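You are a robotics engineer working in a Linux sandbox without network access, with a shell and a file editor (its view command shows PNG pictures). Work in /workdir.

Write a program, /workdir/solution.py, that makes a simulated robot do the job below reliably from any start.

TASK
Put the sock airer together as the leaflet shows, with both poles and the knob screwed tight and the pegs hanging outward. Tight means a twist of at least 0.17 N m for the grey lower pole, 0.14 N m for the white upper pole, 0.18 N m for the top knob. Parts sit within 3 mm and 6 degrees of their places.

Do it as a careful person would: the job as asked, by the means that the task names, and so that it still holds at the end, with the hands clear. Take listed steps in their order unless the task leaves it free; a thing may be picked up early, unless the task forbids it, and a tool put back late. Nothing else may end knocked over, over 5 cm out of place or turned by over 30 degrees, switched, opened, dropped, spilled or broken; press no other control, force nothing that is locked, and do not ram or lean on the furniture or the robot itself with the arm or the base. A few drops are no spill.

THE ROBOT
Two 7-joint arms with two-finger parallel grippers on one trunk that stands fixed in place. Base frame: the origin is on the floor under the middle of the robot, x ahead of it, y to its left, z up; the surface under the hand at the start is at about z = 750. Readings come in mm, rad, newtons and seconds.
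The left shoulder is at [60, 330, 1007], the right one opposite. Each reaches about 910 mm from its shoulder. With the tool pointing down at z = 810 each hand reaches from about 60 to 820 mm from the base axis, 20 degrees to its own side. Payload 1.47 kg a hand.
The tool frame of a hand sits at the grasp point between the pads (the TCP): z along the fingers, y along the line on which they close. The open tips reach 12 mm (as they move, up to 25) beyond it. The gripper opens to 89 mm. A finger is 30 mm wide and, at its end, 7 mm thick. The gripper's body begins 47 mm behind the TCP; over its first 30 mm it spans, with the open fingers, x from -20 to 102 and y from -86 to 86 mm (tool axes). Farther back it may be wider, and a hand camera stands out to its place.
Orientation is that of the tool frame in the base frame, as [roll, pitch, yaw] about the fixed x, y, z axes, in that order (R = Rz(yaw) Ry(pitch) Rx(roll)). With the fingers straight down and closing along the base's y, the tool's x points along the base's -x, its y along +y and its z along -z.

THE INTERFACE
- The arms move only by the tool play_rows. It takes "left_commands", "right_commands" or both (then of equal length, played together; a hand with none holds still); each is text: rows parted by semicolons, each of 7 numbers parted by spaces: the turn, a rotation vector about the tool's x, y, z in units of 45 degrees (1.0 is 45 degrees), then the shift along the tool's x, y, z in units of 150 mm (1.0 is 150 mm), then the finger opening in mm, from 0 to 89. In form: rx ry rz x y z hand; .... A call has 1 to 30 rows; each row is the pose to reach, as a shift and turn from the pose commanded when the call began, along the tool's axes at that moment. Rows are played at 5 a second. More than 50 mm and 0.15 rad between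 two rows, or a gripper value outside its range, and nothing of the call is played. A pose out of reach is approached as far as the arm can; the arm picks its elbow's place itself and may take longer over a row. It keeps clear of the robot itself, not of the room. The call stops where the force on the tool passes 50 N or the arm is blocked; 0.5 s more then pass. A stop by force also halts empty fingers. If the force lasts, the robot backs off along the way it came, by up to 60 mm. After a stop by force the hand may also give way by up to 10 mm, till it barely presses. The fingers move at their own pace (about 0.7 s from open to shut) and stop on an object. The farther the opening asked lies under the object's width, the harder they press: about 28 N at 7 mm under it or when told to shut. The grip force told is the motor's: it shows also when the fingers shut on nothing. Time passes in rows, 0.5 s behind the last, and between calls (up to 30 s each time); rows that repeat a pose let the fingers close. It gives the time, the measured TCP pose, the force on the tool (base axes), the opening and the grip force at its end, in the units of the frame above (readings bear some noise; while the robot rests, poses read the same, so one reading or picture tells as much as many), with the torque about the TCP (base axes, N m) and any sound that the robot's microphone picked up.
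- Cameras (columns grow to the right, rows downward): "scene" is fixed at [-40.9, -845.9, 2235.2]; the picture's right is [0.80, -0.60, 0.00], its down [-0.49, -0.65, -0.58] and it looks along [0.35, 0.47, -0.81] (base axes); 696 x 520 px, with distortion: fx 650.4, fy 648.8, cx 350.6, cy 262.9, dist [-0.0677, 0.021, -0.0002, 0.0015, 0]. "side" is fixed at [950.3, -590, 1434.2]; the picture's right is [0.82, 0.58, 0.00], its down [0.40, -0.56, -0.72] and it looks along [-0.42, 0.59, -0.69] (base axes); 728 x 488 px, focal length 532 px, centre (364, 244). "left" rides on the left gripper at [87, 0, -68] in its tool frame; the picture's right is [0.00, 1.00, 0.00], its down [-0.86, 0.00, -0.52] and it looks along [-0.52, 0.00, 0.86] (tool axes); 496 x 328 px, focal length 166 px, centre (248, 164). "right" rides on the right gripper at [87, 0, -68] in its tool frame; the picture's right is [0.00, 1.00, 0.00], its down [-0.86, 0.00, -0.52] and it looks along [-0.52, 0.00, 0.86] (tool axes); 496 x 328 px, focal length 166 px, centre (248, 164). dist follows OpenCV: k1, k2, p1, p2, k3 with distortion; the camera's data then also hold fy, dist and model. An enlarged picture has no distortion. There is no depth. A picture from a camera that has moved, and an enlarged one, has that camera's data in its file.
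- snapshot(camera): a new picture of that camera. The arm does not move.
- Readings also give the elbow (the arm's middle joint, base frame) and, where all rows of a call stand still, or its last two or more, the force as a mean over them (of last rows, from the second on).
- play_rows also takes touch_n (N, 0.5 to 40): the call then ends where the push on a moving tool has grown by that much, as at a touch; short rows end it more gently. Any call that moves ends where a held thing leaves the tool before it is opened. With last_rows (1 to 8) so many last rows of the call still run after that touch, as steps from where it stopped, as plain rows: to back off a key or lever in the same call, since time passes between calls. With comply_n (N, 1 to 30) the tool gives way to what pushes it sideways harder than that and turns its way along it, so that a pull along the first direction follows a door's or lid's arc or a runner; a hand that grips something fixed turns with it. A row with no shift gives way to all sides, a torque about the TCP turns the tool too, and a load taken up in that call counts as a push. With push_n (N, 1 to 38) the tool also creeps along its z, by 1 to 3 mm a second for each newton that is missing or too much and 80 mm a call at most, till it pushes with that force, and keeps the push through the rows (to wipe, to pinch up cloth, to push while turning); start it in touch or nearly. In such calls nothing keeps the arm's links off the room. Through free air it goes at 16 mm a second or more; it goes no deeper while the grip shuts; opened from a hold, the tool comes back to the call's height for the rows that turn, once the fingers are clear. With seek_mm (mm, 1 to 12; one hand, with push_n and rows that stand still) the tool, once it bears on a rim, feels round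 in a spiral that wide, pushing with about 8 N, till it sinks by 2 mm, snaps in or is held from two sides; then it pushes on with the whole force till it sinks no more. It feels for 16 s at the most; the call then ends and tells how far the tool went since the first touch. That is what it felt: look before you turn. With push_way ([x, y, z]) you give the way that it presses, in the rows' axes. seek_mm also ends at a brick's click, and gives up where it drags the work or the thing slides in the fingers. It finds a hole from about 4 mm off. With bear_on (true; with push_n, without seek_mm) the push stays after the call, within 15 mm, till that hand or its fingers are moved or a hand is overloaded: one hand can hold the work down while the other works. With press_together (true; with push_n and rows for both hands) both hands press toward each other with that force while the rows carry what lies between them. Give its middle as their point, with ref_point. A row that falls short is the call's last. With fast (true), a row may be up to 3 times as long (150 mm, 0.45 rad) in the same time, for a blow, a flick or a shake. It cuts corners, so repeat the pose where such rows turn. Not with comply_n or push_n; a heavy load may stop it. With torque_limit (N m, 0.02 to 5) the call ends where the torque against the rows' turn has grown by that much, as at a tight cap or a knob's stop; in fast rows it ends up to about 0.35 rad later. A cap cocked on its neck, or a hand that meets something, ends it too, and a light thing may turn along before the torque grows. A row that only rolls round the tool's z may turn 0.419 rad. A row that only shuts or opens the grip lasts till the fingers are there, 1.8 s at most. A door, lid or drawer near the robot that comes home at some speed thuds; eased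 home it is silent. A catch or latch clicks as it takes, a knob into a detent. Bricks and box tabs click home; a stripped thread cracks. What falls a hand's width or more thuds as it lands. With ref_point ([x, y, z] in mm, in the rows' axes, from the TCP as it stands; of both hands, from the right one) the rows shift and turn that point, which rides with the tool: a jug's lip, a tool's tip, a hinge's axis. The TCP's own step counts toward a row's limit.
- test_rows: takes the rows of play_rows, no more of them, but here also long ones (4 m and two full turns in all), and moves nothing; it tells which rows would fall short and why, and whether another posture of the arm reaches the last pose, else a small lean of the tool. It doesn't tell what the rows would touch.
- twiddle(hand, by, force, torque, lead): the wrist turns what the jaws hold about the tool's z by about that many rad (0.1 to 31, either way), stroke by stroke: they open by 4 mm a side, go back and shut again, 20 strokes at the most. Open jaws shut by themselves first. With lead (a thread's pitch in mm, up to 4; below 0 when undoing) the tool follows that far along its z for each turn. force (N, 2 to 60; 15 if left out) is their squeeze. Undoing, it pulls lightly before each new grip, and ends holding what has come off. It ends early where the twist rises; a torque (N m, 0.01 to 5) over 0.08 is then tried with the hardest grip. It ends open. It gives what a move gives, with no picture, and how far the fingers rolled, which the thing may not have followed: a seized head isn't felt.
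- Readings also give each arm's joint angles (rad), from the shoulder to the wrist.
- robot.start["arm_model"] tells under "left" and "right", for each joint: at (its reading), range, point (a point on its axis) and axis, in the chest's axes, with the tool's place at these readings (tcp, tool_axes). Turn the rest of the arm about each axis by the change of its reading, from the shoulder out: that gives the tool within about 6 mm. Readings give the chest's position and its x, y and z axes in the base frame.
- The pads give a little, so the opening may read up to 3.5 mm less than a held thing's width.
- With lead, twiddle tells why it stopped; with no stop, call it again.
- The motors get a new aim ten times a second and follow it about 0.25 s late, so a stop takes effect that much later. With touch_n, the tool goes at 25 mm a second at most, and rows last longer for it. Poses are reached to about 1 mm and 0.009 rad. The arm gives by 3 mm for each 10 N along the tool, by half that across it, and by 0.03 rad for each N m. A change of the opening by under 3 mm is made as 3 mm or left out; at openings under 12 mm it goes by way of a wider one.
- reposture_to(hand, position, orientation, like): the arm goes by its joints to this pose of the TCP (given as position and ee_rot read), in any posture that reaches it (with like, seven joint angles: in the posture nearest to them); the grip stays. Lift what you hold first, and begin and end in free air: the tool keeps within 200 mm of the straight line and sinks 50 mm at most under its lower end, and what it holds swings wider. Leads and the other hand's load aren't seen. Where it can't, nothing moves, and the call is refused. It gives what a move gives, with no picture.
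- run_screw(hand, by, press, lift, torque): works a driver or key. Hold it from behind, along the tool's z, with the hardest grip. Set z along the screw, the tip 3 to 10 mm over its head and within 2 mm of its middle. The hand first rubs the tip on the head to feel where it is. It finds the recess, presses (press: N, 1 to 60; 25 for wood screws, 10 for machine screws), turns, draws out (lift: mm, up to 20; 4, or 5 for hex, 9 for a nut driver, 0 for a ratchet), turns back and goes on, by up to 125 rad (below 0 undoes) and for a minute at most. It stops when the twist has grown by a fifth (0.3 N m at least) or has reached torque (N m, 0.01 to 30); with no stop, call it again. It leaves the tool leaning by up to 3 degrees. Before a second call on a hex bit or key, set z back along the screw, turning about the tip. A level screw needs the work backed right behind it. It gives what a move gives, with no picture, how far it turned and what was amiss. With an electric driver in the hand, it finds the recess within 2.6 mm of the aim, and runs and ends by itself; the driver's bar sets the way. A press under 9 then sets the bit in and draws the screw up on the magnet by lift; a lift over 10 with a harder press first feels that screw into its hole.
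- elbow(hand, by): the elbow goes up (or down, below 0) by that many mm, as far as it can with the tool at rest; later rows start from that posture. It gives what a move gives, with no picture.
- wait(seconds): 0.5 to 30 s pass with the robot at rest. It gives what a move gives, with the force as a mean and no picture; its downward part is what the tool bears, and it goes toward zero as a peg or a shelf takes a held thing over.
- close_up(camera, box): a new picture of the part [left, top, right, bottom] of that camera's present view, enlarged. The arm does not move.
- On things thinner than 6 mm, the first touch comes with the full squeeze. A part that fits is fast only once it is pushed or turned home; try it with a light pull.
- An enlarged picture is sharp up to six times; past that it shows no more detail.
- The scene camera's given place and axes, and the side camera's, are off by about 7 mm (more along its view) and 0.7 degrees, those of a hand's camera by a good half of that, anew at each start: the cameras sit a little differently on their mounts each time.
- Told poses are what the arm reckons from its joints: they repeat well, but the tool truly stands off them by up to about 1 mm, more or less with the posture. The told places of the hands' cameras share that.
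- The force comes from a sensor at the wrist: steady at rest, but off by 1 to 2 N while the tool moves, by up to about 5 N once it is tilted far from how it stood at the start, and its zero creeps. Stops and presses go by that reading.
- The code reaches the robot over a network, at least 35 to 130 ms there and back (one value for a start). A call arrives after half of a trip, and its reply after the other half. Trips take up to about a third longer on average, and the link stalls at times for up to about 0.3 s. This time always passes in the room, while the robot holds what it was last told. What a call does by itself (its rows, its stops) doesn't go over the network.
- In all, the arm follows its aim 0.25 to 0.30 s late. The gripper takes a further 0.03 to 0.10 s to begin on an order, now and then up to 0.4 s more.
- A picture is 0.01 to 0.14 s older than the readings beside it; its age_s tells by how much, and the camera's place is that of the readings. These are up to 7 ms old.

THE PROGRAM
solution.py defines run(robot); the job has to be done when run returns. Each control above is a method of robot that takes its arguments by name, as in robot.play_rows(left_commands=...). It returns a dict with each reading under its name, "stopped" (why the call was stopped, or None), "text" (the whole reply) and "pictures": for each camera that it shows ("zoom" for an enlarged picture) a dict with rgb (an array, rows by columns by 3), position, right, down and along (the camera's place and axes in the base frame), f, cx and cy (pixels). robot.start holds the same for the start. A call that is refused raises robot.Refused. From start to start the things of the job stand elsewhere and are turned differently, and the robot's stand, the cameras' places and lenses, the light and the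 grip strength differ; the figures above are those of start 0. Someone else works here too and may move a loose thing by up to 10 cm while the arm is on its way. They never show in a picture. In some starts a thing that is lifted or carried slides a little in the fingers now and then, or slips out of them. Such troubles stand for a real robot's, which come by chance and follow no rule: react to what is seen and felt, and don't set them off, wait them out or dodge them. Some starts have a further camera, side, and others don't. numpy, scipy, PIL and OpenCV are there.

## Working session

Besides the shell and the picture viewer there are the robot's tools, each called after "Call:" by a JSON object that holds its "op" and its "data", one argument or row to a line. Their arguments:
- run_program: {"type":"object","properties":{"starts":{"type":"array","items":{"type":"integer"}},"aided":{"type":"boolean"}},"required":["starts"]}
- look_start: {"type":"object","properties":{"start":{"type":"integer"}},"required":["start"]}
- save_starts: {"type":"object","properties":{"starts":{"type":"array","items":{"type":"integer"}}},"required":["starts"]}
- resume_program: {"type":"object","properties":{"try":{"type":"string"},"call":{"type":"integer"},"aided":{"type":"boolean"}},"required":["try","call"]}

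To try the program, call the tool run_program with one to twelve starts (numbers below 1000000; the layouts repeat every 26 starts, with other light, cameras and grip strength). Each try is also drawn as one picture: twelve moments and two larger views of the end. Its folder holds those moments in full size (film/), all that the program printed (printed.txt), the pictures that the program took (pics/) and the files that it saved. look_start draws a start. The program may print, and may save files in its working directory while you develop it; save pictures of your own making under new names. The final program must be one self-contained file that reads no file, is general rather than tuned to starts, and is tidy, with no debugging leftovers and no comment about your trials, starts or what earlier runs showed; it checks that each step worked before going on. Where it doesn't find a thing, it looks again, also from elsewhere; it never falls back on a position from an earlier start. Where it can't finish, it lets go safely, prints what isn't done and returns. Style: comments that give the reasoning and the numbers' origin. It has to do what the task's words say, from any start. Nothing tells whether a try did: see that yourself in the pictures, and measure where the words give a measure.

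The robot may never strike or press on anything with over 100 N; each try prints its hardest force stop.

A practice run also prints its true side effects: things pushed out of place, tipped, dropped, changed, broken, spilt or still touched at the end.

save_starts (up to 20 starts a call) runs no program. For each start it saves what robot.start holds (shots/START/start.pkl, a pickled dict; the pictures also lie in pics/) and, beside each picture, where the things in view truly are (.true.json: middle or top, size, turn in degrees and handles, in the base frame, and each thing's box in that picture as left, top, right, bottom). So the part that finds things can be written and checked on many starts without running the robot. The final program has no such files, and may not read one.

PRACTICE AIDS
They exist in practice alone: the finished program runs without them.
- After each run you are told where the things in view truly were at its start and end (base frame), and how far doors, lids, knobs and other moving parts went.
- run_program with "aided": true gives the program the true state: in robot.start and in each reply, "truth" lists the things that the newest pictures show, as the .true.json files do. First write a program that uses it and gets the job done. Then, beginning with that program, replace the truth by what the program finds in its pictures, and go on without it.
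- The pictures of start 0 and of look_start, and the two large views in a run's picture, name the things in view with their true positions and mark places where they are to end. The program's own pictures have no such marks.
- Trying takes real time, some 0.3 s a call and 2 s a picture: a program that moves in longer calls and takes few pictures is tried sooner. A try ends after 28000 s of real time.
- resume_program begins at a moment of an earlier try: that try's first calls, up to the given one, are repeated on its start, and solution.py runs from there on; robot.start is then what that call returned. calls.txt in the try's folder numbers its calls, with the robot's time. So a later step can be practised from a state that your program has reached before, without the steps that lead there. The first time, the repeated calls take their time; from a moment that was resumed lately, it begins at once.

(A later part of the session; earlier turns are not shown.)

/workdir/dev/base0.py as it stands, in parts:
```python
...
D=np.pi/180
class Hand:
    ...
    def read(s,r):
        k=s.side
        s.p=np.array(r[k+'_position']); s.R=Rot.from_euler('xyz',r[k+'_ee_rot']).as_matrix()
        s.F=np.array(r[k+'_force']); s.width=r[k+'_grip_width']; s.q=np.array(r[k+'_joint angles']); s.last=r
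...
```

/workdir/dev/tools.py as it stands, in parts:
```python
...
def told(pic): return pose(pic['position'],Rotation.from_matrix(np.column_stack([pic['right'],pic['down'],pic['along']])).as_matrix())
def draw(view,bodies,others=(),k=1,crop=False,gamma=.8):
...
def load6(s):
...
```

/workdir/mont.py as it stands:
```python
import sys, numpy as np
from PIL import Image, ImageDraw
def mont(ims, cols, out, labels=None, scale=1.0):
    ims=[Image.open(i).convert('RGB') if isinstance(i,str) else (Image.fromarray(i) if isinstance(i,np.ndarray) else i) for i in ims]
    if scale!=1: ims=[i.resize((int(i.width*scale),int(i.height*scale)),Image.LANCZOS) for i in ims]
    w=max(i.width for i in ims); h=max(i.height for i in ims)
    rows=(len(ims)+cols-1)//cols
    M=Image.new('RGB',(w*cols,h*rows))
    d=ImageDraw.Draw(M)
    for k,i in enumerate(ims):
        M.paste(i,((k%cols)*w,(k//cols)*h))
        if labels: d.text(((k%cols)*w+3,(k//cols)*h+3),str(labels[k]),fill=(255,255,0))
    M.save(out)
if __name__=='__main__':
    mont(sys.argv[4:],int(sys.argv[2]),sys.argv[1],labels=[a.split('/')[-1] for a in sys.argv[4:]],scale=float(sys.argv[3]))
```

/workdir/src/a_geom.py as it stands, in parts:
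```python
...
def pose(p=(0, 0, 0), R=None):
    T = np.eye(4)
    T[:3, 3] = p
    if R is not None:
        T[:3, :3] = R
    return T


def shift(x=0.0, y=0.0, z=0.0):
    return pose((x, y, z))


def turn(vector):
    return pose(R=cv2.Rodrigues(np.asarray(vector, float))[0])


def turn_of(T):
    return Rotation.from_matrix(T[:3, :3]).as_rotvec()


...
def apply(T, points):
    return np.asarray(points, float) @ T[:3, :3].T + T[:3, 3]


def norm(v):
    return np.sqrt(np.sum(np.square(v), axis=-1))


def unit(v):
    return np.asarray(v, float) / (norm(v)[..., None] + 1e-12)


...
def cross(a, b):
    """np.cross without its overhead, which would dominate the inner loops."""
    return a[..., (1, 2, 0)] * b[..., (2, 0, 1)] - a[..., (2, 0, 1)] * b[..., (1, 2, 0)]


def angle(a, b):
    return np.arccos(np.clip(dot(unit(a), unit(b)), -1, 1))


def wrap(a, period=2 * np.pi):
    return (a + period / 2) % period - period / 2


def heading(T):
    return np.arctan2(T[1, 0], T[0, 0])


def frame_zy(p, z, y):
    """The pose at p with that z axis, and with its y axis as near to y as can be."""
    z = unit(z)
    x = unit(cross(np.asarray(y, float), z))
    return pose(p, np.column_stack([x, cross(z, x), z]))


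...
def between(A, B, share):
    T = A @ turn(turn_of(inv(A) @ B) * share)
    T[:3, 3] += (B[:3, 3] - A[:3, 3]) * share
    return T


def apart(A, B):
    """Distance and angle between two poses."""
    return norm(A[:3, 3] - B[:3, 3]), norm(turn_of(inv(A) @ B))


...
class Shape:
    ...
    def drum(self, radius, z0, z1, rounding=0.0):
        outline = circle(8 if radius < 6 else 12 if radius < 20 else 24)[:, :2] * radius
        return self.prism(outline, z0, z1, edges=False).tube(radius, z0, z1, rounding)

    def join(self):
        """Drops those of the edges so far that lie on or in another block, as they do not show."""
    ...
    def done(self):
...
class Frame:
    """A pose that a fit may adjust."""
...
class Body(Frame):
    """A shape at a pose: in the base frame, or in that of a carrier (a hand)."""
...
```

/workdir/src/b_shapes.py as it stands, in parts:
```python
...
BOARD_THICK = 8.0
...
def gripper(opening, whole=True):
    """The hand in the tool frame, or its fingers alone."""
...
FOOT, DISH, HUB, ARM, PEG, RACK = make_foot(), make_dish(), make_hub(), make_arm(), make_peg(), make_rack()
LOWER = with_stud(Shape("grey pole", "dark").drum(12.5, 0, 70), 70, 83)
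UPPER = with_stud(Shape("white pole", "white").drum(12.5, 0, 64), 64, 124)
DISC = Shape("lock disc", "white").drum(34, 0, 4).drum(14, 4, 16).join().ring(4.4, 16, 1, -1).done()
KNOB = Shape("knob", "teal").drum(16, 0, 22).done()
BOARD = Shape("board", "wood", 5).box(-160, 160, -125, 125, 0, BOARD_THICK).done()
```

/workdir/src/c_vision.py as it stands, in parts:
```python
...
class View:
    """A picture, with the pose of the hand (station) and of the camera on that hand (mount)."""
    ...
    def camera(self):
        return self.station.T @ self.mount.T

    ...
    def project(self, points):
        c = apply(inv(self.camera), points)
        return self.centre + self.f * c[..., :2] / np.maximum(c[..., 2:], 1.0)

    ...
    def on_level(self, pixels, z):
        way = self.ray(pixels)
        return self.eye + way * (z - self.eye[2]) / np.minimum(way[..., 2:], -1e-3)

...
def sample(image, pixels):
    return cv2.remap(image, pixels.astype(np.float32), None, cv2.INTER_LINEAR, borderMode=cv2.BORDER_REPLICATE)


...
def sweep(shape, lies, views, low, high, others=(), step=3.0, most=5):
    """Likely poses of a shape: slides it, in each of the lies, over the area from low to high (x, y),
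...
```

View /workdir/start0/pics/000_side.png

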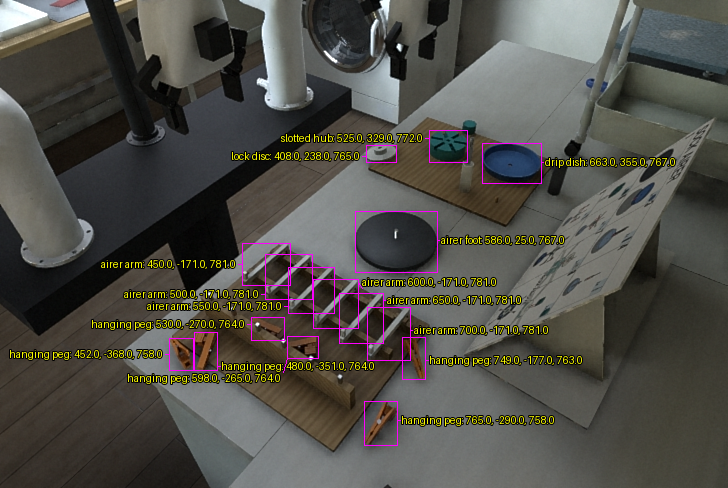

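View /workdir/start0/pics/000_scene.png

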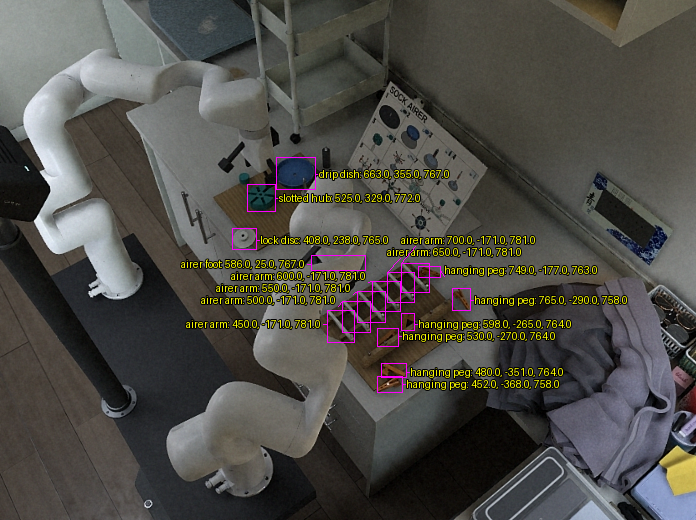

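```bash
cd /workdir && cat dev/t.py; cat /tmp/peg.py; cat /tmp/det.py; cat /tmp/cal.py; ls shots/0 shots/0/pics; python -c "
import json
for t in json.load(open('shots/0/pics/000_scene.true.json')): print(t)
" | cut -c1-260
```

```text
import sys
def run(robot):
    sys.stdout=open('log.txt','w')
    print('wall',time.time())
    L=Hand(robot,'left'); Rr=Hand(robot,'right')
    data=[]; T={}
    def note(r):
        for t in r.get('truth',[]): T[(t['name'],tuple(t['centre']))]=t
        return r
    note(robot.start)
    def rec(H,tag,box=None):
        r=note(robot.snapshot(camera=H.side) if box is None else robot.close_up(camera=H.side,box=[int(b) for b in box]))
        data.append(dict(side=H.side,p=H.p,R=H.R,q=H.q,w=H.width,tag=tag,pic=list(r['pictures'].values())[0]))
    def at(H,tag,P,rad):
        c=H.p+H.R@np.array([87,0,-68.]); v=H.R.T@(np.array(P)-c)
        z=v@[-.519,0,.855]; u=248+166.1*v[1]/z; w=164+166.1*(v@[-.855,0,-.519])/z
        if not(0<u<496 and 0<w<320): return
        h=min(164,max(27,166*rad*np.linalg.norm(v)/z/z)); b=h*496/328
        u=np.clip(u,b,496-b); w=np.clip(w,h,328-h)
        rec(H,tag,[u-b,w-h,u+b,w+h])
    def cam(H,c,yaw,tilt):
        R=rz(yaw*D)@DOWN@ry(tilt*D); repo(H,np.array(c)-R@np.array([87,0,-68.]),R); robot.wait(seconds=0.5)
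    home=lambda H,sg: repo(H,[380,380*sg,1080],rz(180*D)@DOWN)
    for H,sg in ((L,1),(Rr,-1)):
        H.move(H.cp+[0,0,1100-H.cp[2]]); home(H,sg)
    foot=np.array([t for t in T.values() if 'foot' in t['name']][0]['centre'])
    for H,sg in ((L,1),(Rr,-1)):
        for k,(c,tilt) in enumerate([([470,foot[1]+sg*130,1100],45),([470,foot[1]+sg*400,1100],45),([620,foot[1]+sg*280,1060],31)]):
            cam(H,c,180,tilt); rec(H,('over',k)); rec(H,('over2',k),[108,40,388,225])
            for key,t in list(T.items()):
                if (t['centre'][1]-foot[1])*sg>50 and 'arm' not in t['name']: at(H,('part',key,k),t['centre'],max(t['size'])*.62)
            if sg<0:
                A=[t['centre'] for t in T.values() if 'arm' in t['name']]
                at(H,('arms',k),np.mean(A,0)+[0,-40,0],190); at(H,('arms2',k),np.mean(A,0),70)
        for k,(dist,yaw,tilt) in enumerate([(230,180,31),(330,180,55),(230,sg*-90,0),(230,sg*-135,10),(230,sg*100,15),(240,sg*-20,0)]):
            repo(H,*lookpose(foot,dist,yaw,tilt)); robot.wait(seconds=0.5)
            at(H,('foot',k),foot,82); at(H,('stud',k),foot,20)
            if k==1: rec(H,('leaflet',k))
        cam(H,[560,foot[1],1000],180,31)
        rec(H,('hand',89))
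        rec(H,('finger',89,0),[120,192,220,258]); rec(H,('finger',89,1),[276,192,376,258])
        H.move(o=30,hold=3); rec(H,('finger',30,0),[188,175,308,255])
        H.move(o=0,hold=3); rec(H,('finger',0,0),[198,175,298,241]); rec(H,('hand',0))
        H.move(o=89); home(H,sg)
    pickle.dump(dict(data=data,truth=T,start=robot.start),open('data.pkl','wb'))
    print('wall',time.time()); sys.stdout.flush()
__name__='x'; exec(open('/tmp/sh.py').read())
SIDE=pose(R=np.column_stack([Y,Z,X]))
def peg(arg,o=6.5,i=3.4,h=15,nw=3.5,n0=5,n1=12,x0=12,x1=22,top=17,yt=8.5,yti=6.2,yk=4.8,yb=3.8,ze=-43):
    rho=.6; rc=.4; zk=-15; zb=ze+2; ye=yb-1.5; yki=1.5
    s=Shape('peg','orange',1.5).box(-o,o,-o,o,0,h,rounding=rho).box(o,x0+1,-nw,nw,n0,n1,rounding=rho)
    s.prism([(ye,ze),(yb,zb),(yk,zk),(-yk,zk),(-yb,zb),(-ye,ze)],x0,x1,SIDE,rc)
    for k in (1,-1): s.prism([(k*yki,zk),(k*yk,zk),(k*yt,top),(k*yti,top)][::k],x0,x1,SIDE,rc)
    s.join()
    for z,up in ((0,-Z),(h,Z)):
        for u,v in ((X,Y),(Y,X),(-X,Y),(-Y,X)): s.line(u*i-v*3+z*Z,u*i+v*3+z*Z,up,-u)
    return s.done()
sh=peg(0); groups=[]; rng=np.random.default_rng(0)
def body_pts(sh,n,rng):
    p=rng.uniform(sh.low,sh.high,(n*30,3)); return p[sh.distance(p)<0][:n]
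pts=body_pts(sh,120,rng); Rs=Rotation.random(4000,random_state=1).as_matrix()
for s in (0,1,4,10,11):
    P=load6(s)
    for key,t in P['truth'].items():
        if 'peg' not in t['name']: continue
        views=[d['mk']() for d in P['data'] if d['tag'][:2]==('part',key)]
        if len(views)<3: continue
        for v in views: v.station=Frame(v.station.T)
        W=np.einsum('rij,nj->rni',Rs,pts-sh.middle)+t['centre']; sc=0
        for v in views: sc=sc+sample(tint_of(v.smooth,'orange').astype('float32'),v.project(W)).mean(1)
        best=None
        for k in np.argsort(-sc)[:4]:
            b=Body(sh,pose(t['centre'],Rs[k])@pose(-sh.middle)); b.arg=0; b.t=t
            fit([b],views,{b:(1,5)},reaches=(4,3,2,2,1.5,1,1))
            if best is None or b.quality>best.quality: best=b
        print(s,t['centre'],t['tilt'],t['yaw'],'q %.2f tilt %.0f yaw %.0f'%(best.quality,angle(best.T[:3,2],Z)/DEG,heading(best.T)/DEG)) if s==99 else 0
        if best.quality>.6 and abs(angle(best.T[:3,2],Z)/DEG-t['tilt'])<3: groups.append(([best],views,{best:(1,5),**{v.station:(1e-4,.3) for v in views}},[]))
print(len(groups)); par=fit_shape(peg,defs(peg),groups,iters=10,reach0=1.5)
print(' dpos',np.mean([g[0][0].middle-g[0][0].t['centre'] for g in groups],0),np.std([g[0][0].middle-g[0][0].t['centre'] for g in groups],0))
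ims=pickle.load(open('/tmp/ims.pkl','rb'))
mont.mont([draw(g[1][2],g[0],k=1.5,crop=True)[:400,:496] for g in groups[2:8]],3,'pics/a.png')
exec(open('/workdir/dev/tools.py').read())
G={}
for s in (0,1,3,4,5,10,11):
    P=load6(s); V=[d['mk']() for d in P['data'] if d['side']=='left' and d['tag'][0]=='over']; V2=[d['mk']() for d in P['data'] if d['side']=='left' and d['tag'][0] in('over2','part','foot','leaflet','hand')]
    out=[]
    for sh,z,st in ((FOOT,0,4),(LOWER,4,3),(UPPER,6,3),(KNOB,6,3),(DISC,6,3),(HUB,6,3),(DISH,6,4),(BOARD,0,8)):
        t=time.time(); c=sweep(sh,[shift(z=750+z)],V,(340,-200),(900,520),step=st)
        b=Body(sh,c[0][1]); fit([b],V+V2,{b:(.1,5)},reaches=(6,4,3,2,1,1) if sh is not BOARD else (15,12,10,8,6,4,2))
        nx=[x[0] for x in c if apart(x[1],c[0][1])[0]>20]+[0]
        out.append('%s %.2f/%.2f q%.2f %s %.0f %.1fs'%(sh.name,c[0][0],nx[0],b.quality,b.T[:3,3].round(),angle(b.T[:3,2],Z)/DEG,time.time()-t))
        b.arg=0; G.setdefault(sh.name,[]).append(([b],V+V2,{b:(.03,.03,1,3,3,3)},[]))
    # trolley wheel
    v=V[2]; g=v.smooth.max(2); m=cv2.morphologyEx(((g<25)*v.clear(())).astype('uint8'),cv2.MORPH_OPEN,np.ones((5,5))); n,l,stt,cen=cv2.connectedComponentsWithStats(m)
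    w=apply(inv(b.T),v.on_level(cen[1:],775)); w=w[(w[:,0]>100)&(w[:,1]>130)&(w[:,1]<500)&(w[:,0]<500)]
    print(s,*out[1:5],out[-1],'yaw %.1f'%(heading(b.T)/DEG),w[:,:2].round().tolist(),sep=' | ')
def pole(arg,r=12.5,h=70,top=83,rho=.5): return with_stud(Shape('p','dark').drum(r,0,h,rho),h,top)
def pole2(arg,r=12.5,h=64,top=124,rho=.5): return with_stud(Shape('p','white').drum(r,0,h,rho),h,top)
def knob(arg,r=16,h=22): return Shape('p','teal').drum(r,0,h).done()
for n,mk in (('grey pole',pole),('white pole',pole2),('knob',knob)):
    fit_shape(mk,defs(mk),G[n],iters=9,reach0=8,sig=dict(h=6,top=6,rho=.3)); print([round(g[0][0].T[2,3],1) for g in G[n]])
exec(open('/workdir/dev/tools.py').read())
def tip(w): return np.sqrt(55**2-(w/2-9)**2)-29.9
P0=dict(R=75,h=14,rho=2.,rb=2.,r=4,rt=3.1,ch=1.5,fx=16,f0=2,f1=6,fr=1.4,px=15,pz=1,bx=10,by=12,bz=7,dz=0,p0=0)
def mk(arg,R,h,rho,rb,r,rt,ch,fx,f0,f1,fr,px,pz,bx,by,bz,dz,p0):
    if arg=='foot':
        s=Shape('foot','dark',3).prism(circle(24)[:,:2]*R,0,h,edges=False).ring(R,0,-1,1,rb).ring(R,h,1,1,rho).prism(circle(8)[:,:2]*r,h,33,edges=False).ring(rt,34,1)
        s.tubes.append((r,h+1,32)); return s.done()
    s=Shape('f','dark',1.5); t=tip(arg)+dz; w=arg/2
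    for k in (-1,1):
        s.box(-10,10,k*(w+1),k*(w+3),t-30,t-8,edges=False)
        s.line((-11,k*(w+p0),t-pz),(11,k*(w+p0),t-pz),Z,-k*Y).line((-px,k*(w+p0),t-30),(-px,k*(w+p0),t-5),-X,-k*Y)
        s.line((16,k*(w+f1),t-13),(16,k*(w+f1),t-5),X,k*Y)
        s.step=.5; s.line((16-fr,k*(w+2.6),t-fr),(16-fr,k*(w+5.4),t-fr),X,Z); s.step=1.5
    return s.done()
for mode in ('avg',):
  groups=[]
  for s in (0,1,3,4,5,10,11):
    P=pickle.load(open(f'runs/006_start{s}/data.pkl','rb'))
    c=[t for t in P['truth'].values() if 'foot' in t['name']][0]['centre']
    foot=Body(mk('foot',**P0),shift(c[0],c[1],750)); foot.arg='foot'; foot.c=c; foot.s=s
    views=[]; free={foot:(1e-4,1e-4,1e-4,10,10,.3)}; M={}; B=[foot]
    for side in('left','right'):
        M[side]=Frame(NOM); free[M[side]]=(.005,2.5)
        for d in P['data']:
            if d['side']!=side: continue
            T=between(told(d['pic'])@inv(NOM),pose(d['p'],d['R']),dict(cam=0,tool=1,avg=.5)[mode])
            if d['tag'][0] in('foot','stud'):
                if d['tag'][0]=='foot': st=Frame(T); free[st]=(1e-4,.4); st.st=1
                views.append(View(d['pic'],st,M[side]))
            if d['tag'][0]=='finger':
                f=Body(mk(d['w'],**P0),np.eye(4),Frame(T)); f.arg=d['w']; f.views=[View(d['pic'],f.carrier,M[side])]; B.append(f)
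    for f in free: f.T00=f.T.copy()
    fit([foot],views,free,reaches=(10,8,6,4,2,1,1))
    groups.append((B,views,free,[])); foot.M=M
  par=fit_shape(mk,P0,groups,iters=8,reach0=2,sig=dict(dz=.2,p0=.1))
  out={}
  for (foot,*F),views,free,_ in groups:
    dev=np.array([f.T[:3,3]-f.T00[:3,3] for f in free if hasattr(f,'st')])
    if mode=='avg': print(foot.T[:3,3]-[*foot.c[:2],750],'st rms',dev.std(0),*[np.r_[(m.T-NOM)[:3,3],turn_of(inv(NOM)@m.T)/DEG] for m in foot.M.values()])
    out[foot.s]={k:m.T for k,m in foot.M.items()}; foot.dev=dev
  print(mode,np.vstack([g[0][0].dev for g in groups]).std(0))
pickle.dump(out,open('dev/mounts6.pkl','wb'))
B,views,_,_=groups[3]
mont.mont([draw(b.views[0],[b]) for b in B[1:5]]+[draw(v,[B[0]]) for v in views[4:6]],3,'pics/a.png')
shots/0:
pics
start.pkl

shots/0/pics:
000_left.json
000_left.png
000_left.true.json
000_right.json
000_right.png
000_right.true.json
000_scene.json
000_scene.png
000_scene.true.json
000_side.json
000_side.png
000_side.true.json
time_s
things
```

```bash
cd /workdir && cat > /tmp/v.py <<'E'
exec(open('/workdir/dev/tools.py').read())
ims=[]
for s in (0,3,10):
    P=load6(s)
    for d in P['data']:
        if d['tag'] in (('over',0),) or (d['tag'][0]=='leaflet' and d['side']=='left'): ims.append(d['pic']['rgb'])
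mont.mont(ims,3,'pics/a.png')
P=load6(0)
for t in P['truth'].values(): print(t)
E
python /tmp/v.py | cut -c1-220 | awk 'NR<=3 || /foot|hub|dish|disc|pole|leaf|knob/'; ls runs/001_start0/pics | head -30
```

```text
{'name': 'airer foot', 'centre': [586.0, 25.0, 767.0], 'size': [150.0, 150.0, 34.0], 'yaw': -131.0, 'tilt': 0, 'foot_top_z': [750.0, 784.0]}
{'name': 'drip dish', 'centre': [663.0, 355.0, 767.0], 'size': [122.0, 122.0, 18.0], 'yaw': 90.0, 'tilt': 0, 'foot_top_z': [758.0, 776.0]}
{'name': 'slotted hub', 'centre': [525.0, 329.0, 772.0], 'size': [79.0, 80.0, 28.0], 'yaw': 76.0, 'tilt': 0, 'foot_top_z': [758.0, 786.0]}
{'name': 'lock disc', 'centre': [408.0, 238.0, 765.0], 'size': [68.0, 68.0, 16.0], 'yaw': 127.0, 'tilt': 12, 'foot_top_z': [747.0, 782.0]}
{'name': 'airer arm', 'centre': [450.0, -171.0, 781.0], 'size': [107.0, 8.0, 43.0], 'yaw': -90.0, 'tilt': 0, 'foot_top_z': [760.0, 803.0]}
{'name': 'hanging peg', 'centre': [452.0, -368.0, 758.0], 'size': [29.0, 17.0, 60.0], 'yaw': 163.0, 'tilt': 66, 'foot_top_z': [733.0, 783.0]}
{'name': 'airer arm', 'centre': [500.0, -171.0, 781.0], 'size': [107.0, 8.0, 43.0], 'yaw': -90.0, 'tilt': 0, 'foot_top_z': [760.0, 803.0]}
{'name': 'hanging peg', 'centre': [480.0, -351.0, 764.0], 'size': [29.0, 17.0, 60.0], 'yaw': 28.0, 'tilt': 86, 'foot_top_z': [754.0, 775.0]}
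{'name': 'airer arm', 'centre': [550.0, -171.0, 781.0], 'size': [107.0, 8.0, 43.0], 'yaw': -90.0, 'tilt': 0, 'foot_top_z': [760.0, 803.0]}
{'name': 'hanging peg', 'centre': [530.0, -270.0, 764.0], 'size': [29.0, 17.0, 60.0], 'yaw': 93.0, 'tilt': 86, 'foot_top_z': [754.0, 775.0]}
{'name': 'airer arm', 'centre': [600.0, -171.0, 781.0], 'size': [107.0, 8.0, 43.0], 'yaw': -90.0, 'tilt': 0, 'foot_top_z': [760.0, 803.0]}
{'name': 'hanging peg', 'centre': [598.0, -265.0, 764.0], 'size': [29.0, 17.0, 60.0], 'yaw': 132.0, 'tilt': 86, 'foot_top_z': [754.0, 775.0]}
{'name': 'airer arm', 'centre': [650.0, -171.0, 781.0], 'size': [107.0, 8.0, 43.0], 'yaw': -90.0, 'tilt': 0, 'foot_top_z': [760.0, 803.0]}
{'name': 'hanging peg', 'centre': [765.0, -290.0, 758.0], 'size': [29.0, 17.0, 60.0], 'yaw': -93.0, 'tilt': 66, 'foot_top_z': [733.0, 783.0]}
{'name': 'airer arm', 'centre': [700.0, -171.0, 781.0], 'size': [107.0, 8.0, 43.0], 'yaw': -90.0, 'tilt': 0, 'foot_top_z': [760.0, 803.0]}
{'name': 'hanging peg', 'centre': [749.0, -177.0, 763.0], 'size': [29.0, 17.0, 60.0], 'yaw': -35.0, 'tilt': 56, 'foot_top_z': [735.0, 792.0]}
000_left.json
000_left.png
000_right.json
000_right.png
000_scene.json
000_scene.png
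000_side.json
000_side.png
001_zoom.json
001_zoom.png
002_zoom.json
002_zoom.png
003_zoom.json
003_zoom.png
004_zoom.json
004_zoom.png
005_zoom.json
005_zoom.png
006_zoom.json
006_zoom.png
007_zoom.json
007_zoom.png
008_zoom.json
008_zoom.png
```

View /workdir/pics/a.png

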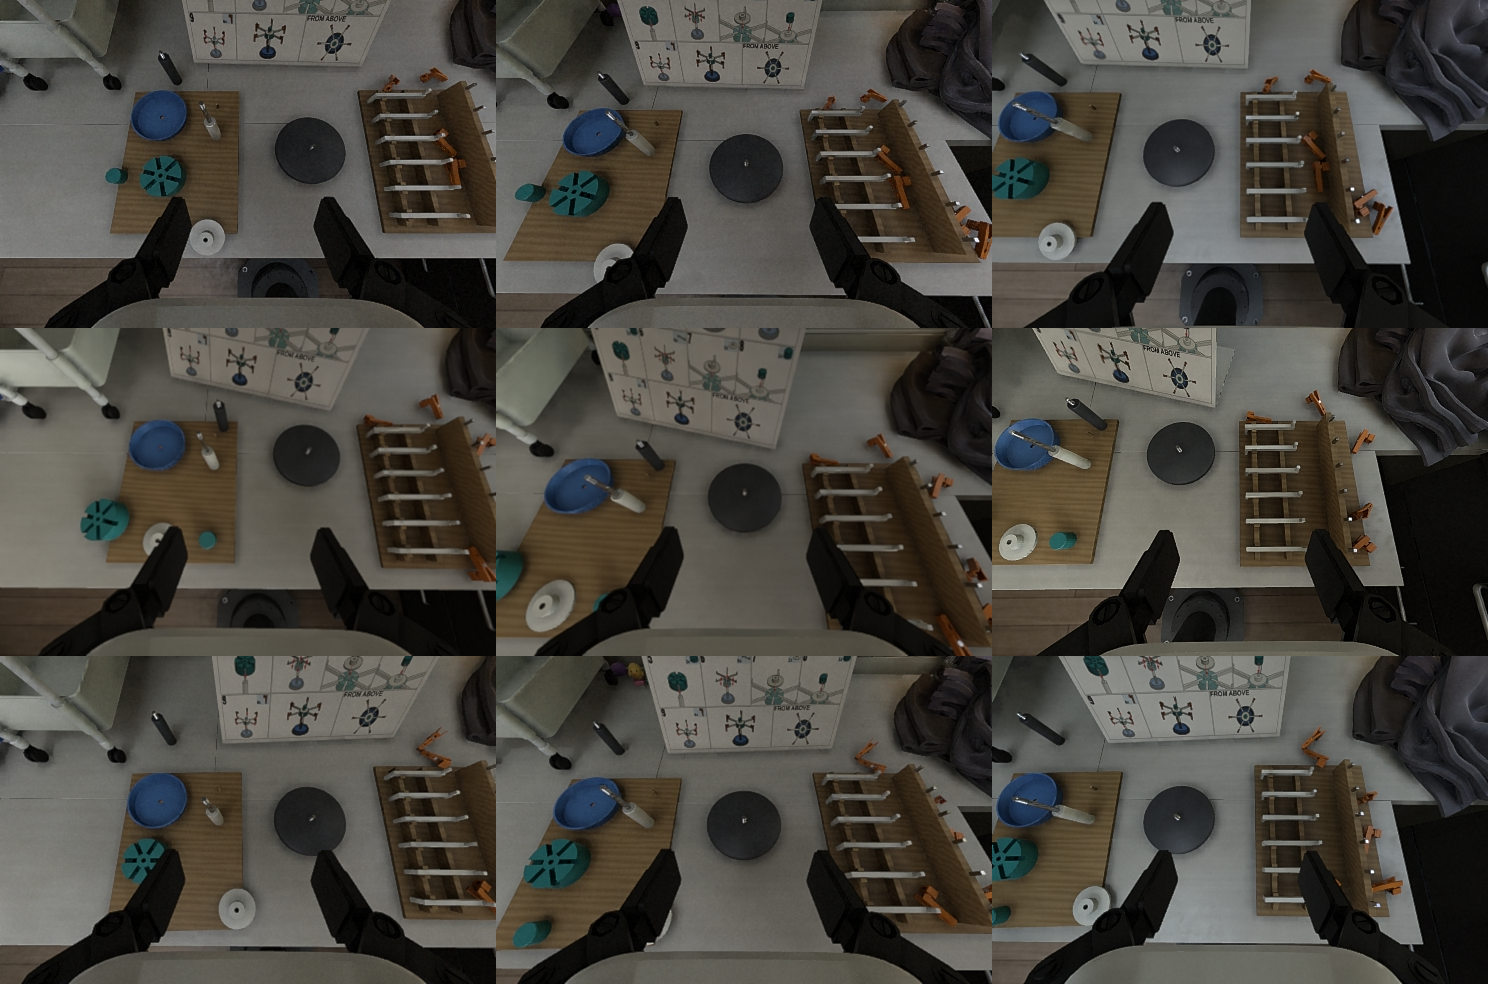

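```bash
cd /workdir && cat > /tmp/v.py <<'E'
exec(open('/workdir/dev/tools.py').read())
P=load6(0); S=P['start']
print(S['arm_model']['right']['range'], S['arm_model']['left']['range'])
print({k:(v if k!='rgb' else v.shape) for k,v in S['pictures']['scene'].items()})
a=S['pictures']['scene']['rgb'][60:280,320:510]; b=S['pictures']['side']['rgb'][70:440,450:728]
mont.mont([cv2.resize(a,None,fx=3,fy=3,interpolation=cv2.INTER_CUBIC),cv2.resize(b,None,fx=2,fy=2,interpolation=cv2.INTER_CUBIC)],2,'pics/a.png')
E
python /tmp/v.py
```

```text
[[-3.05433, 3.05433], [-2.02458, 2.05949], [-3.05433, 3.05433], [-0.05236, 3.15905], [-3.05433, 3.05433], [-1.65806, 3.10669], [-3.05433, 3.05433]] [[-3.05433, 3.05433], [-2.02458, 2.05949], [-3.05433, 3.05433], [-0.05236, 3.15905], [-3.05433, 3.05433], [-1.65806, 3.10669], [-3.05433, 3.05433]]
{'position': array([ -40.9, -845.9, 2235.2]), 'right': array([ 0.8, -0.6,  0. ]), 'down': array([-0.49, -0.65, -0.58]), 'along': array([ 0.35,  0.47, -0.81]), 'f': 650.4, 'cx': 350.6, 'cy': 262.9, 'fy': 648.8, 'dist': array([-0.07,  0.02, -0.  ,  0.  ,  0.  ]), 'model': 'radial', 'age_s': 0.029, 'rgb': (520, 696, 3)}
```

View /workdir/pics/a.png

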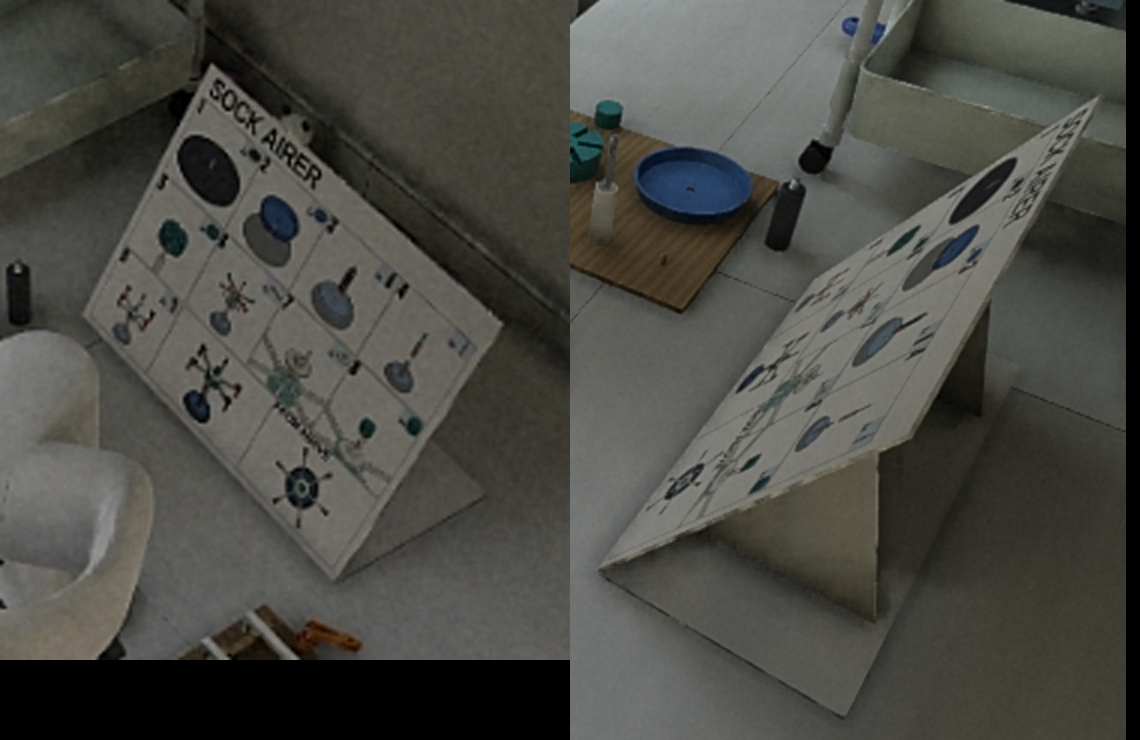

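```bash
cd /workdir && cat > /tmp/v.py <<'E'
exec(open('/workdir/dev/tools.py').read())
P=load6(0); S=P['start']
def fixed(p):
    p=dict(p)
    if 'dist' in p:
        K=np.array([[p['f'],0,p['cx']-.5],[0,p['fy'],p['cy']-.5],[0,0,1]]); K2=K.copy(); K2[1,1]=p['f']
    return View(p,Frame(told(p)),Frame(np.eye(4)))
A=fixed(S['pictures']['scene']); B=fixed(S['pictures']['side']); p=S['pictures']['scene']
a=np.array([(211,63),(503,323),(333,580),(82,316),(485,494)])/3+(320,60)-.5
b=(np.array([(1098,94),(912,435),(599,570),(817,277),(845,716)])-(570,0))/2+(450,70)-.5
K=np.array([[p['f'],0,p['cx']-.5],[0,p['fy'],p['cy']-.5],[0,0,1]]); a=cv2.undistortPoints(a[:,None],K,p['dist'])[:,0]*p['f']+A.centre
C=[]
for u,v in zip(A.ray(a),B.ray(b)):
    t=np.linalg.lstsq(np.c_[u,-v],B.eye-A.eye,rcond=None)[0]; x=A.eye+u*t[0]; y=B.eye+v*t[1]; print((x+y)/2,norm(x-y)); C.append((x+y)/2)
print(A.on_level(a[2:4],752)); C=np.array(C); print(norm(C[0]-C[1]),norm(C[1]-C[2]),angle(C[1]-C[2],Z)/DEG)
# rectified leaflet from hand views
ims=[]
for s in (0,3):
  P=load6(s)
  for d in P['data']:
    if d['tag']==('leaflet',1) and d['side']=='left':
        v=d['mk']()
        px=np.array({0:[(147,86),(308,89)],3:[(123,82),(281,119)]}[s]); c=v.on_level(px,752); print(s,c,norm(c[0]-c[1]))
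        y=unit(c[0]-c[1]); x=cross(y,Z)
        for sl in (50,55,60):
            g=np.stack(np.meshgrid(np.arange(240,-240,-1),np.arange(330,-20,-1)),-1)
            W=c.mean(0)+g[...,:1]*y+g[...,1:]*(x*np.cos(sl*DEG)+Z*np.sin(sl*DEG))
            ims.append(np.clip(sample(v.smooth,v.project(W))*1.6,0,255).astype('uint8'))
mont.mont(ims,3,'pics/a.png')
E
python /tmp/v.py
```

```text
[ 971.7   302.28 1017.94] 3.0632006382186683
[ 957.51 -117.33 1009.25] 7.780272800747817
[ 804.3  -109.82  749.76] 9.47409112420025
[821.54 311.3  757.65] 1.725472769599739
[ 997.94 -116.12  743.16] 7.430402469494124
[[ 805.42 -105.79  752.  ]
 [ 824.12  314.74  752.  ]]
419.94369808155295 301.42618324377526 30.588195236222436
0 [[ 820.79  298.45  752.  ]
 [ 807.3  -128.54  752.  ]] 427.20250920592173
3 [[ 897.56  261.3   752.  ]
 [ 774.27 -156.34  752.  ]] 435.46617190665904
```

View /workdir/pics/a.png

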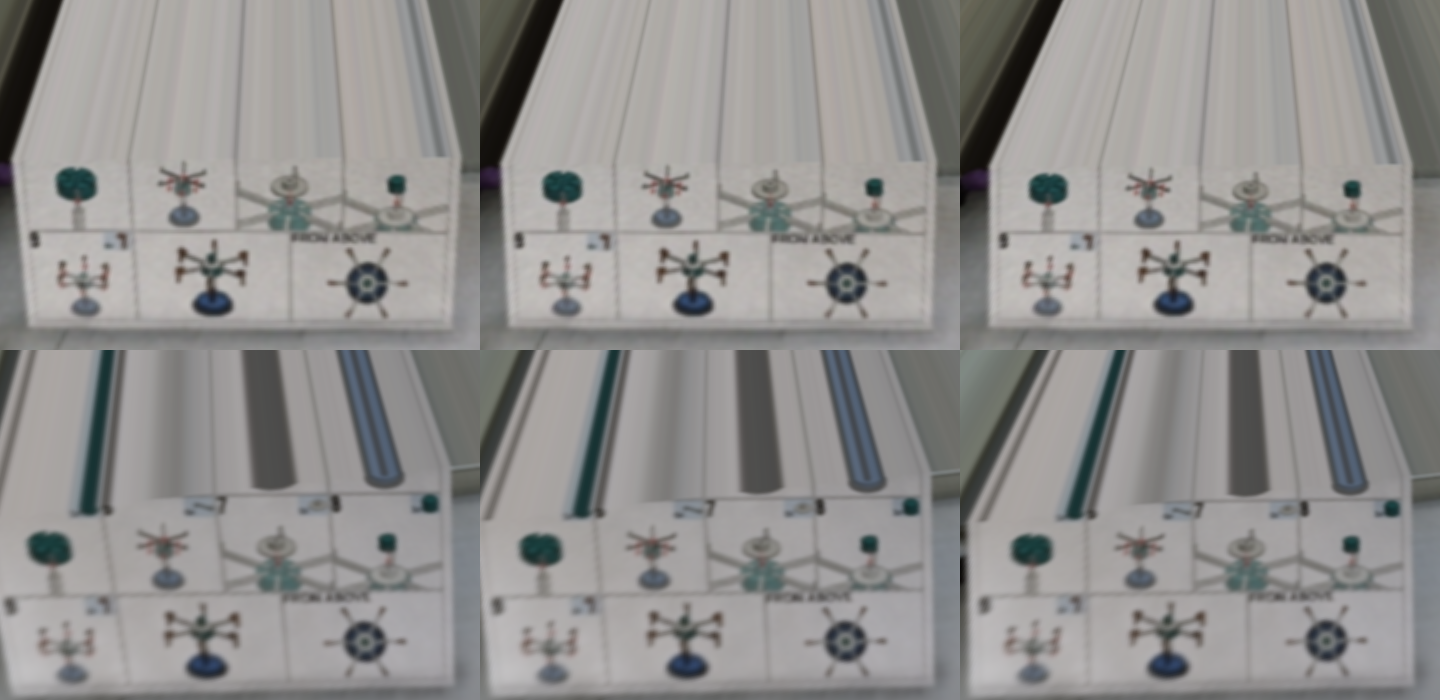

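```bash
cd /workdir && python - <<'E'
s=open('src/b_shapes.py').read()
s=s.replace('drum(12.5, 0, 70), 70, 83)','drum(11.9, 0, 70, 0.5), 70, 83)').replace('drum(12.5, 0, 64), 64, 124)','drum(11, 0, 64, 0.5), 64, 122)').replace('drum(16, 0, 22)','drum(15.3, 0, 20)')
s=s.replace('''0, BOARD_THICK).done()
''','''0, BOARD_THICK).done()
LEAFLET = Shape("leaflet", "white", 6).box(2, 299, -210, 210, -1, 1, T=turn(-60 * DEG * Y)).done()     # A3, on a stand
''')
open('src/b_shapes.py','w').write(s)
E
cat > /tmp/v.py <<'E'
exec(open('/workdir/dev/tools.py').read())
ims=[]
for s in (0,1,3,4,5,10,11):
    P=load6(s); V=[d['mk']() for d in P['data'] if d['tag'][0]=='leaflet' or d['tag']==('over',0)]
    t=time.time(); c=sweep(LEAFLET,[shift(z=750)@turn(Z*a*DEG) for a in range(-32,33,4)],V,(680,-120),(980,280),step=6,most=12)
    B=[]
    for sc,T in c[:4]:
        b=Body(LEAFLET,T); fit([b],V,{b:(1e-3,1e-3,.1,10,10,.1)},reaches=(12,9,6,4,3,2)); B.append(b)
    print(s,'%.1fs'%(time.time()-t),*['%.2f q%.2f %s %.0f |'%(x[0],b.quality,b.T[:2,3].round(),heading(b.T)/DEG) for x,b in zip(c,B)])
    b=max(B,key=lambda b:b.quality); 
    V2=[d['mk']() for d in P['data'] if d['tag'][0]=='over' and d['side']=='right']
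    t=time.time(); c=sweep(RACK,[shift(z=750)],V2,(450,-400),(800,0),step=6)
    r=Body(RACK,c[0][1]); fit([r],V2,{r:(1e-3,1e-3,.1,10,10,.1)},reaches=(9,6,4,3,2,1)); A=np.mean([t['centre'] for t in P['truth'].values() if 'arm' in t['name']],0)
    print('   rack %.1fs %.2f q%.2f'%(time.time()-t,c[0][0],r.quality),r.T[:3,3]-A,'%.1f'%(heading(r.T)/DEG))
    ims.append(draw(V[0],[b,r]))
mont.mont(ims[:6],3,'pics/a.png')
E
python /tmp/v.py
```

```text
0 1.6s 0.74 q0.83 [815.  87.] -2 | 0.71 q0.86 [815.  86.] -2 | 0.70 q0.80 [815.  85.] -2 | 0.54 q0.63 [819. 190.] -2 |
   rack 0.3s 0.78 q0.88 [  0.11  -0.55 -31.19] -0.0
1 1.6s 0.63 q0.92 [821. -17.] -2 | 0.62 q0.92 [821. -17.] -2 | 0.55 q0.92 [821. -17.] -2 | 0.48 q0.22 [747. -26.] -8 |
   rack 0.3s 0.47 q0.37 [ -2.41  -8.38 -31.  ] -0.5
3 1.5s 0.70 q0.82 [823.  54.] -15 | 0.70 q0.85 [822.  54.] -14 | 0.52 q0.57 [845. 139.] -15 | 0.51 q0.49 [ 781. -107.] -14 |
   rack 0.3s 0.74 q0.87 [  1.11  -0.55 -31.15] -0.2
4 1.6s 0.87 q0.95 [794. -61.] -4 | 0.70 q0.94 [794. -61.] -4 | 0.65 q0.94 [794. -61.] -4 | 0.54 q0.40 [789. -48.] -9 |
   rack 0.3s 0.79 q0.90 [  0.47  -0.23 -31.15] -0.0
5 1.7s 0.77 q0.80 [811. -43.] -4 | 0.63 q0.86 [811. -42.] -3 | 0.58 q0.83 [811. -43.] -3 | 0.52 q0.59 [814.  -7.] -4 |
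   rack 0.3s 0.63 q0.90 [  0.37  -0.79 -31.21] 2.6
10 1.6s 0.75 q0.93 [759. -16.] 3 | 0.68 q0.94 [759. -17.] 3 | 0.66 q0.94 [759. -16.] 3 | 0.49 q0.56 [754.  95.] 3 |
   rack 0.3s 0.68 q0.82 [ -0.18   0.13 -31.07] -0.2
11 1.7s 0.63 q0.85 [815. -17.] -4 | 0.53 q0.81 [815. -18.] -4 | 0.46 q0.53 [826. -20.] -1 | 0.46 q0.17 [701. -85.] 4 |
   rack 0.3s 0.70 q0.87 [ -0.88   0.52 -31.31] -0.0
```

```bash
cd /workdir && cat > src/d_robot.py <<'E'
# ----------------------------------------------------------------------------------------
# The robot: kinematics, and one hand with its camera.
# ----------------------------------------------------------------------------------------
DOWN = pose(R=np.diag([1.0, -1, -1]))       # fingers down, camera on the side away from the robot
CAMERA_MOUNT = frame_zy((86.6, 0, -67.5), (-0.5178, 0, 0.8555), (-0.8555, 0, -0.5178))
PICTURE, FOCAL = np.array([496, 328]), 166.1
LIMB_RADIUS = 58.0
WIDE_OPEN = 89


class Trouble(Exception):
    """A step went wrong; a new attempt may mend it."""


class Chain:
    """An arm's kinematics, from the model that the robot gives at the start."""

    def __init__(self, start, side):
        model = start["arm_model"][side]
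        chest = pose(start["chest position"], np.transpose(start["chest axes"]))
        self.at, self.range = np.array(model["at"]), np.array(model["range"])
        self.points, self.axes = apply(chest, model["point"]), unit(model["axis"] @ chest[:3, :3].T)
        tool = chest @ pose(model["tcp"], np.transpose(model["tool_axes"]))
        self.tool = frame_zy(tool[:3, 3], tool[:3, 2], tool[:3, 1])

    def forward(self, q):
        """The tool's pose, and a point and the direction of each joint's axis."""
        R, t, points, axes = np.eye(3), np.zeros(3), np.empty((7, 3)), np.empty((7, 3))
        for i, vector in enumerate(self.axes * (q - self.at)[:, None]):
            points[i], axes[i] = R @ self.points[i] + t, R @ self.axes[i]
            R = R @ cv2.Rodrigues(vector)[0]
            t = points[i] - R @ self.points[i]
        return pose(t, R) @ self.tool, points, axes

    def limbs(self, q):
        """Points along the middle of the arm, from the shoulder to the back of the gripper."""
        T, points, _ = self.forward(q)
        path = [points[1], points[3], points[5], points[6], apply(T, -170 * Z)]
        return np.vstack([np.linspace(a, b, n) for a, b, n in zip(path, path[1:], (6, 9, 3, 3))])

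    def solve(self, T, q):
        """Damped Newton steps from q. The third joint stays, which keeps the elbow's side."""
        for _ in range(30):
            now, points, axes = self.forward(q)
            spin = cv2.Rodrigues(T[:3, :3] @ now[:3, :3].T)[0][:, 0]
            error = np.concatenate([(T - now)[:3, 3] / 300, spin])
            if np.abs(error).max() < 3e-4:
                return q
            J = np.vstack([cross(axes, now[:3, 3] - points).T / 300, axes.T]) * (1, 1, 0, 1, 1, 1, 1)
            step = J.T @ np.linalg.solve(J @ J.T + 1e-3 * np.eye(6), error)
            q = q + step * min(1, 0.6 / np.abs(step).max())
        return None

    def easy(self, q):
        """Whether rows can be trusted there: off the stops, with the elbow and wrist not straight."""
        return (q is not None and (q > self.range[:, 0] + 0.15).all() and (q < self.range[:, 1] - 0.15).all()
                and q[3] < 2.5 and 0.3 < abs(q[5]) < 2.7)

    def posture(self, T, *then):
        """Easy joint angles for T, from which the poses then are reached as well; or None."""
        wrist = apply(T, -250 * Z) - self.points[1]
        if norm(wrist) > 740:
            return None
        bearing = np.arctan2(wrist[1], wrist[0]) * self.axes[0, 2]
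        for swivel in (0.0, 0.8, -0.8):
            q = self.solve(T, np.array([bearing - swivel / 2, 0.1, swivel, 1.7, 0, 1.2, 0]))
            if q is not None:
                q[[4, 6]] = wrap(q[[4, 6]])
                if self.easy(q) and all(self.easy(self.solve(other, q)) for other in then):
                    return q
        return None


class Hand(Frame):
    """T is the tool's pose as measured, aim the one commanded, from which rows are reckoned."""

    def __init__(self, robot, side):
        super().__init__(np.eye(4))
        self.robot, self.side, self.sign = robot, side, 1 if side == "left" else -1
        self.chain, self.mount, self.gains = Chain(robot.start, side), Frame(CAMERA_MOUNT), 1.0
        self.home = shift(380, 380 * self.sign, 1080) @ DOWN
        self.other = self.held = None
        self.read(robot.start)
        self.aim, self.opening = self.T, min(self.width, WIDE_OPEN)

    def read(self, reply):
        position, rot, self.q, self.force, self.torque = (
            np.array(reply[f"{self.side}_{key}"], float)
            for key in ("position", "ee_rot", "joint angles", "force", "wrist_torque"))
        T = pose(position, Rotation.from_euler("xyz", rot).as_matrix())
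        if np.abs(T - self.T).max() > 0.15:
            self.station = None
        self.T, self.width = T, reply[self.side + "_grip_width"]
        self.body, self.limbs = Body(gripper(round(self.width)), T), self.chain.limbs(self.q)

    def call(self, control, **arguments):
        reply = getattr(self.robot, control)(**arguments)
        self.read(reply)
        self.other.read(reply)
        if reply["stopped"] or control == "twiddle" or "push_n" in arguments or "out of reach" in reply["text"]:
            self.aim = self.T
        trace(self, control, arguments, reply)  #DEV
        return reply

    def play(self, poses, opening=None, **options):
        """Plays the poses as rows, and tells why they were stopped, if they were."""
        self.opening = self.opening if opening is None else np.clip(opening, 0, WIDE_OPEN)
        steps = [inv(self.aim) @ T for T in poses]
        rows = [(*turn_of(D) / (45 * DEG), *D[:3, 3] / 150, self.opening) for D in steps]
        options[self.side + "_commands"] = ";".join(" ".join(f"{v:.5f}" for v in row) for row in rows)
        self.aim = poses[-1]
        return self.call("play_rows", **options)["stopped"]

    def line(self, T, step=40.0, **options):
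        """Goes straight to T by rows of at most step mm and 0.14 rad."""
        far, turned = apart(self.aim, T)
        n = int(max(far / step, turned / 0.14)) + 1
        poses = [between(self.aim, T, (i + 1) / n) for i in range(n)]
        for i in range(0, n, 30):
            if stopped := self.play(poses[i:i + 30], **options):
                return stopped
        return None

    def fingers(self, opening):
        return self.play([self.aim], opening)

    def swing_to(self, T, q):
        self.aim = T
        return self.call("reposture_to", hand=self.side, position=T[:3, 3].tolist(), like=q.tolist(),
                         orientation=Rotation.from_matrix(T[:3, :3]).as_euler("xyz").tolist())["stopped"]

    def look(self, point=None, radius=0.0):
        """The camera's whole view, or the part round a point enlarged; None if that is out of view."""
        half = 1.0
        if point is not None:
            c = apply(inv(self.T @ self.mount.T), point)
            pixel = PICTURE / 2 + FOCAL * c[:2] / max(c[2], 1)
            if not (0 < pixel[0] < PICTURE[0] and 0 < pixel[1] < PICTURE[1]):
                return None
            half = max(FOCAL * radius * norm(c) / c[2] ** 2 / PICTURE[1], 1 / 12)      # sharp up to six times
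        if half > 0.45:
            picture = self.robot.snapshot(camera=self.side)["pictures"][self.side]
        else:
            pixel = np.clip(pixel, half * PICTURE, (1 - half) * PICTURE)
            box = np.r_[pixel - half * PICTURE, pixel + half * PICTURE].round().astype(int).tolist()
            picture = self.robot.close_up(camera=self.side, box=box)["pictures"]["zoom"]
        if self.station is None:
            # The tool's and the camera's told poses are both rounded; their mean is the better one.
            axes = Rotation.from_matrix(np.column_stack([picture[k] for k in ("right", "down", "along")]))
            self.station = Frame(between(pose(picture["position"], axes.as_matrix()) @ inv(CAMERA_MOUNT), self.T, 0.5))
        fingers = Body(gripper(round(self.width), whole=False), np.eye(4), self.station)
        view = View(picture, self.station, self.mount, self.gains, [fingers])
        keep(self, picture, view)  #DEV
        return view


def gaze(point, far, bearing, lean, roll=0.0):
    """The tool pose whose camera looks at point from that far and that bearing, lean off the vertical.

    At roll 0 the hand stays on the robot's side of the camera, where its joints are easiest.
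    """
    way = -np.array([np.cos(bearing) * np.sin(lean), np.sin(bearing) * np.sin(lean), np.cos(lean)])
    return frame_zy(point - far * way, way, apply(turn(roll * Z), -X)) @ inv(CAMERA_MOUNT)


E
cat > /tmp/v.py <<'E'
exec(open('/workdir/dev/tools.py').read())
P=load6(0); S=P['start']
for side in ('left','right'):
    C=Chain(S,side); T=shift(600,0,900)@DOWN; t=time.time(); q=C.posture(T); print(time.time()-t,q); F,p,a=C.forward(q); print(p.round().tolist(), a[0],a[2])
for y in (0,-150,-400):
  for z in (770,930,1020):
    print(y,z,[x for x in range(300,1000,20) if C.posture(shift(x,y,z)@DOWN) is not None][::-1][:1],end=' | ')
print()
for q4 in (2.3,2.5,2.6,2.7,2.75,2.8):
    q[3]=q4; F,p,a=C.forward(q); print(q4,norm(p[5]-p[1]).round(),end='; ')
E
python /tmp/v.py
```

```text
0.0008783340454101562 [ 0.55  0.62  0.    1.37 -0.    1.15  0.55]
[[60.0, 330.0, 1007.0], [60.0, 330.0, 1007.0], [205.0, 242.0, 1246.0], [241.0, 219.0, 1216.0], [535.0, 40.0, 1147.0], [535.0, 40.0, 1147.0], [600.0, 0.0, 1050.0]] [ 0.  0. -1.] [-0.49  0.3  -0.82]
0.0006322860717773438 [0.55 0.62 0.   1.37 0.   1.15 0.55]
[[60.0, -330.0, 1007.0], [60.0, -330.0, 1007.0], [205.0, -242.0, 1246.0], [241.0, -219.0, 1216.0], [535.0, -40.0, 1147.0], [535.0, -40.0, 1147.0], [600.0, -0.0, 1050.0]] [0. 0. 1.] [0.49 0.3  0.81]
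0 770 [700] | 0 930 [660] | 0 1020 [640] | -150 770 [760] | -150 930 [720] | -150 1020 [700] | -400 770 [780] | -400 930 [740] | -400 1020 [720] | 
2.3 380.0; 2.5 326.0; 2.6 298.0; 2.7 269.0; 2.75 255.0; 2.8 240.0; 
```

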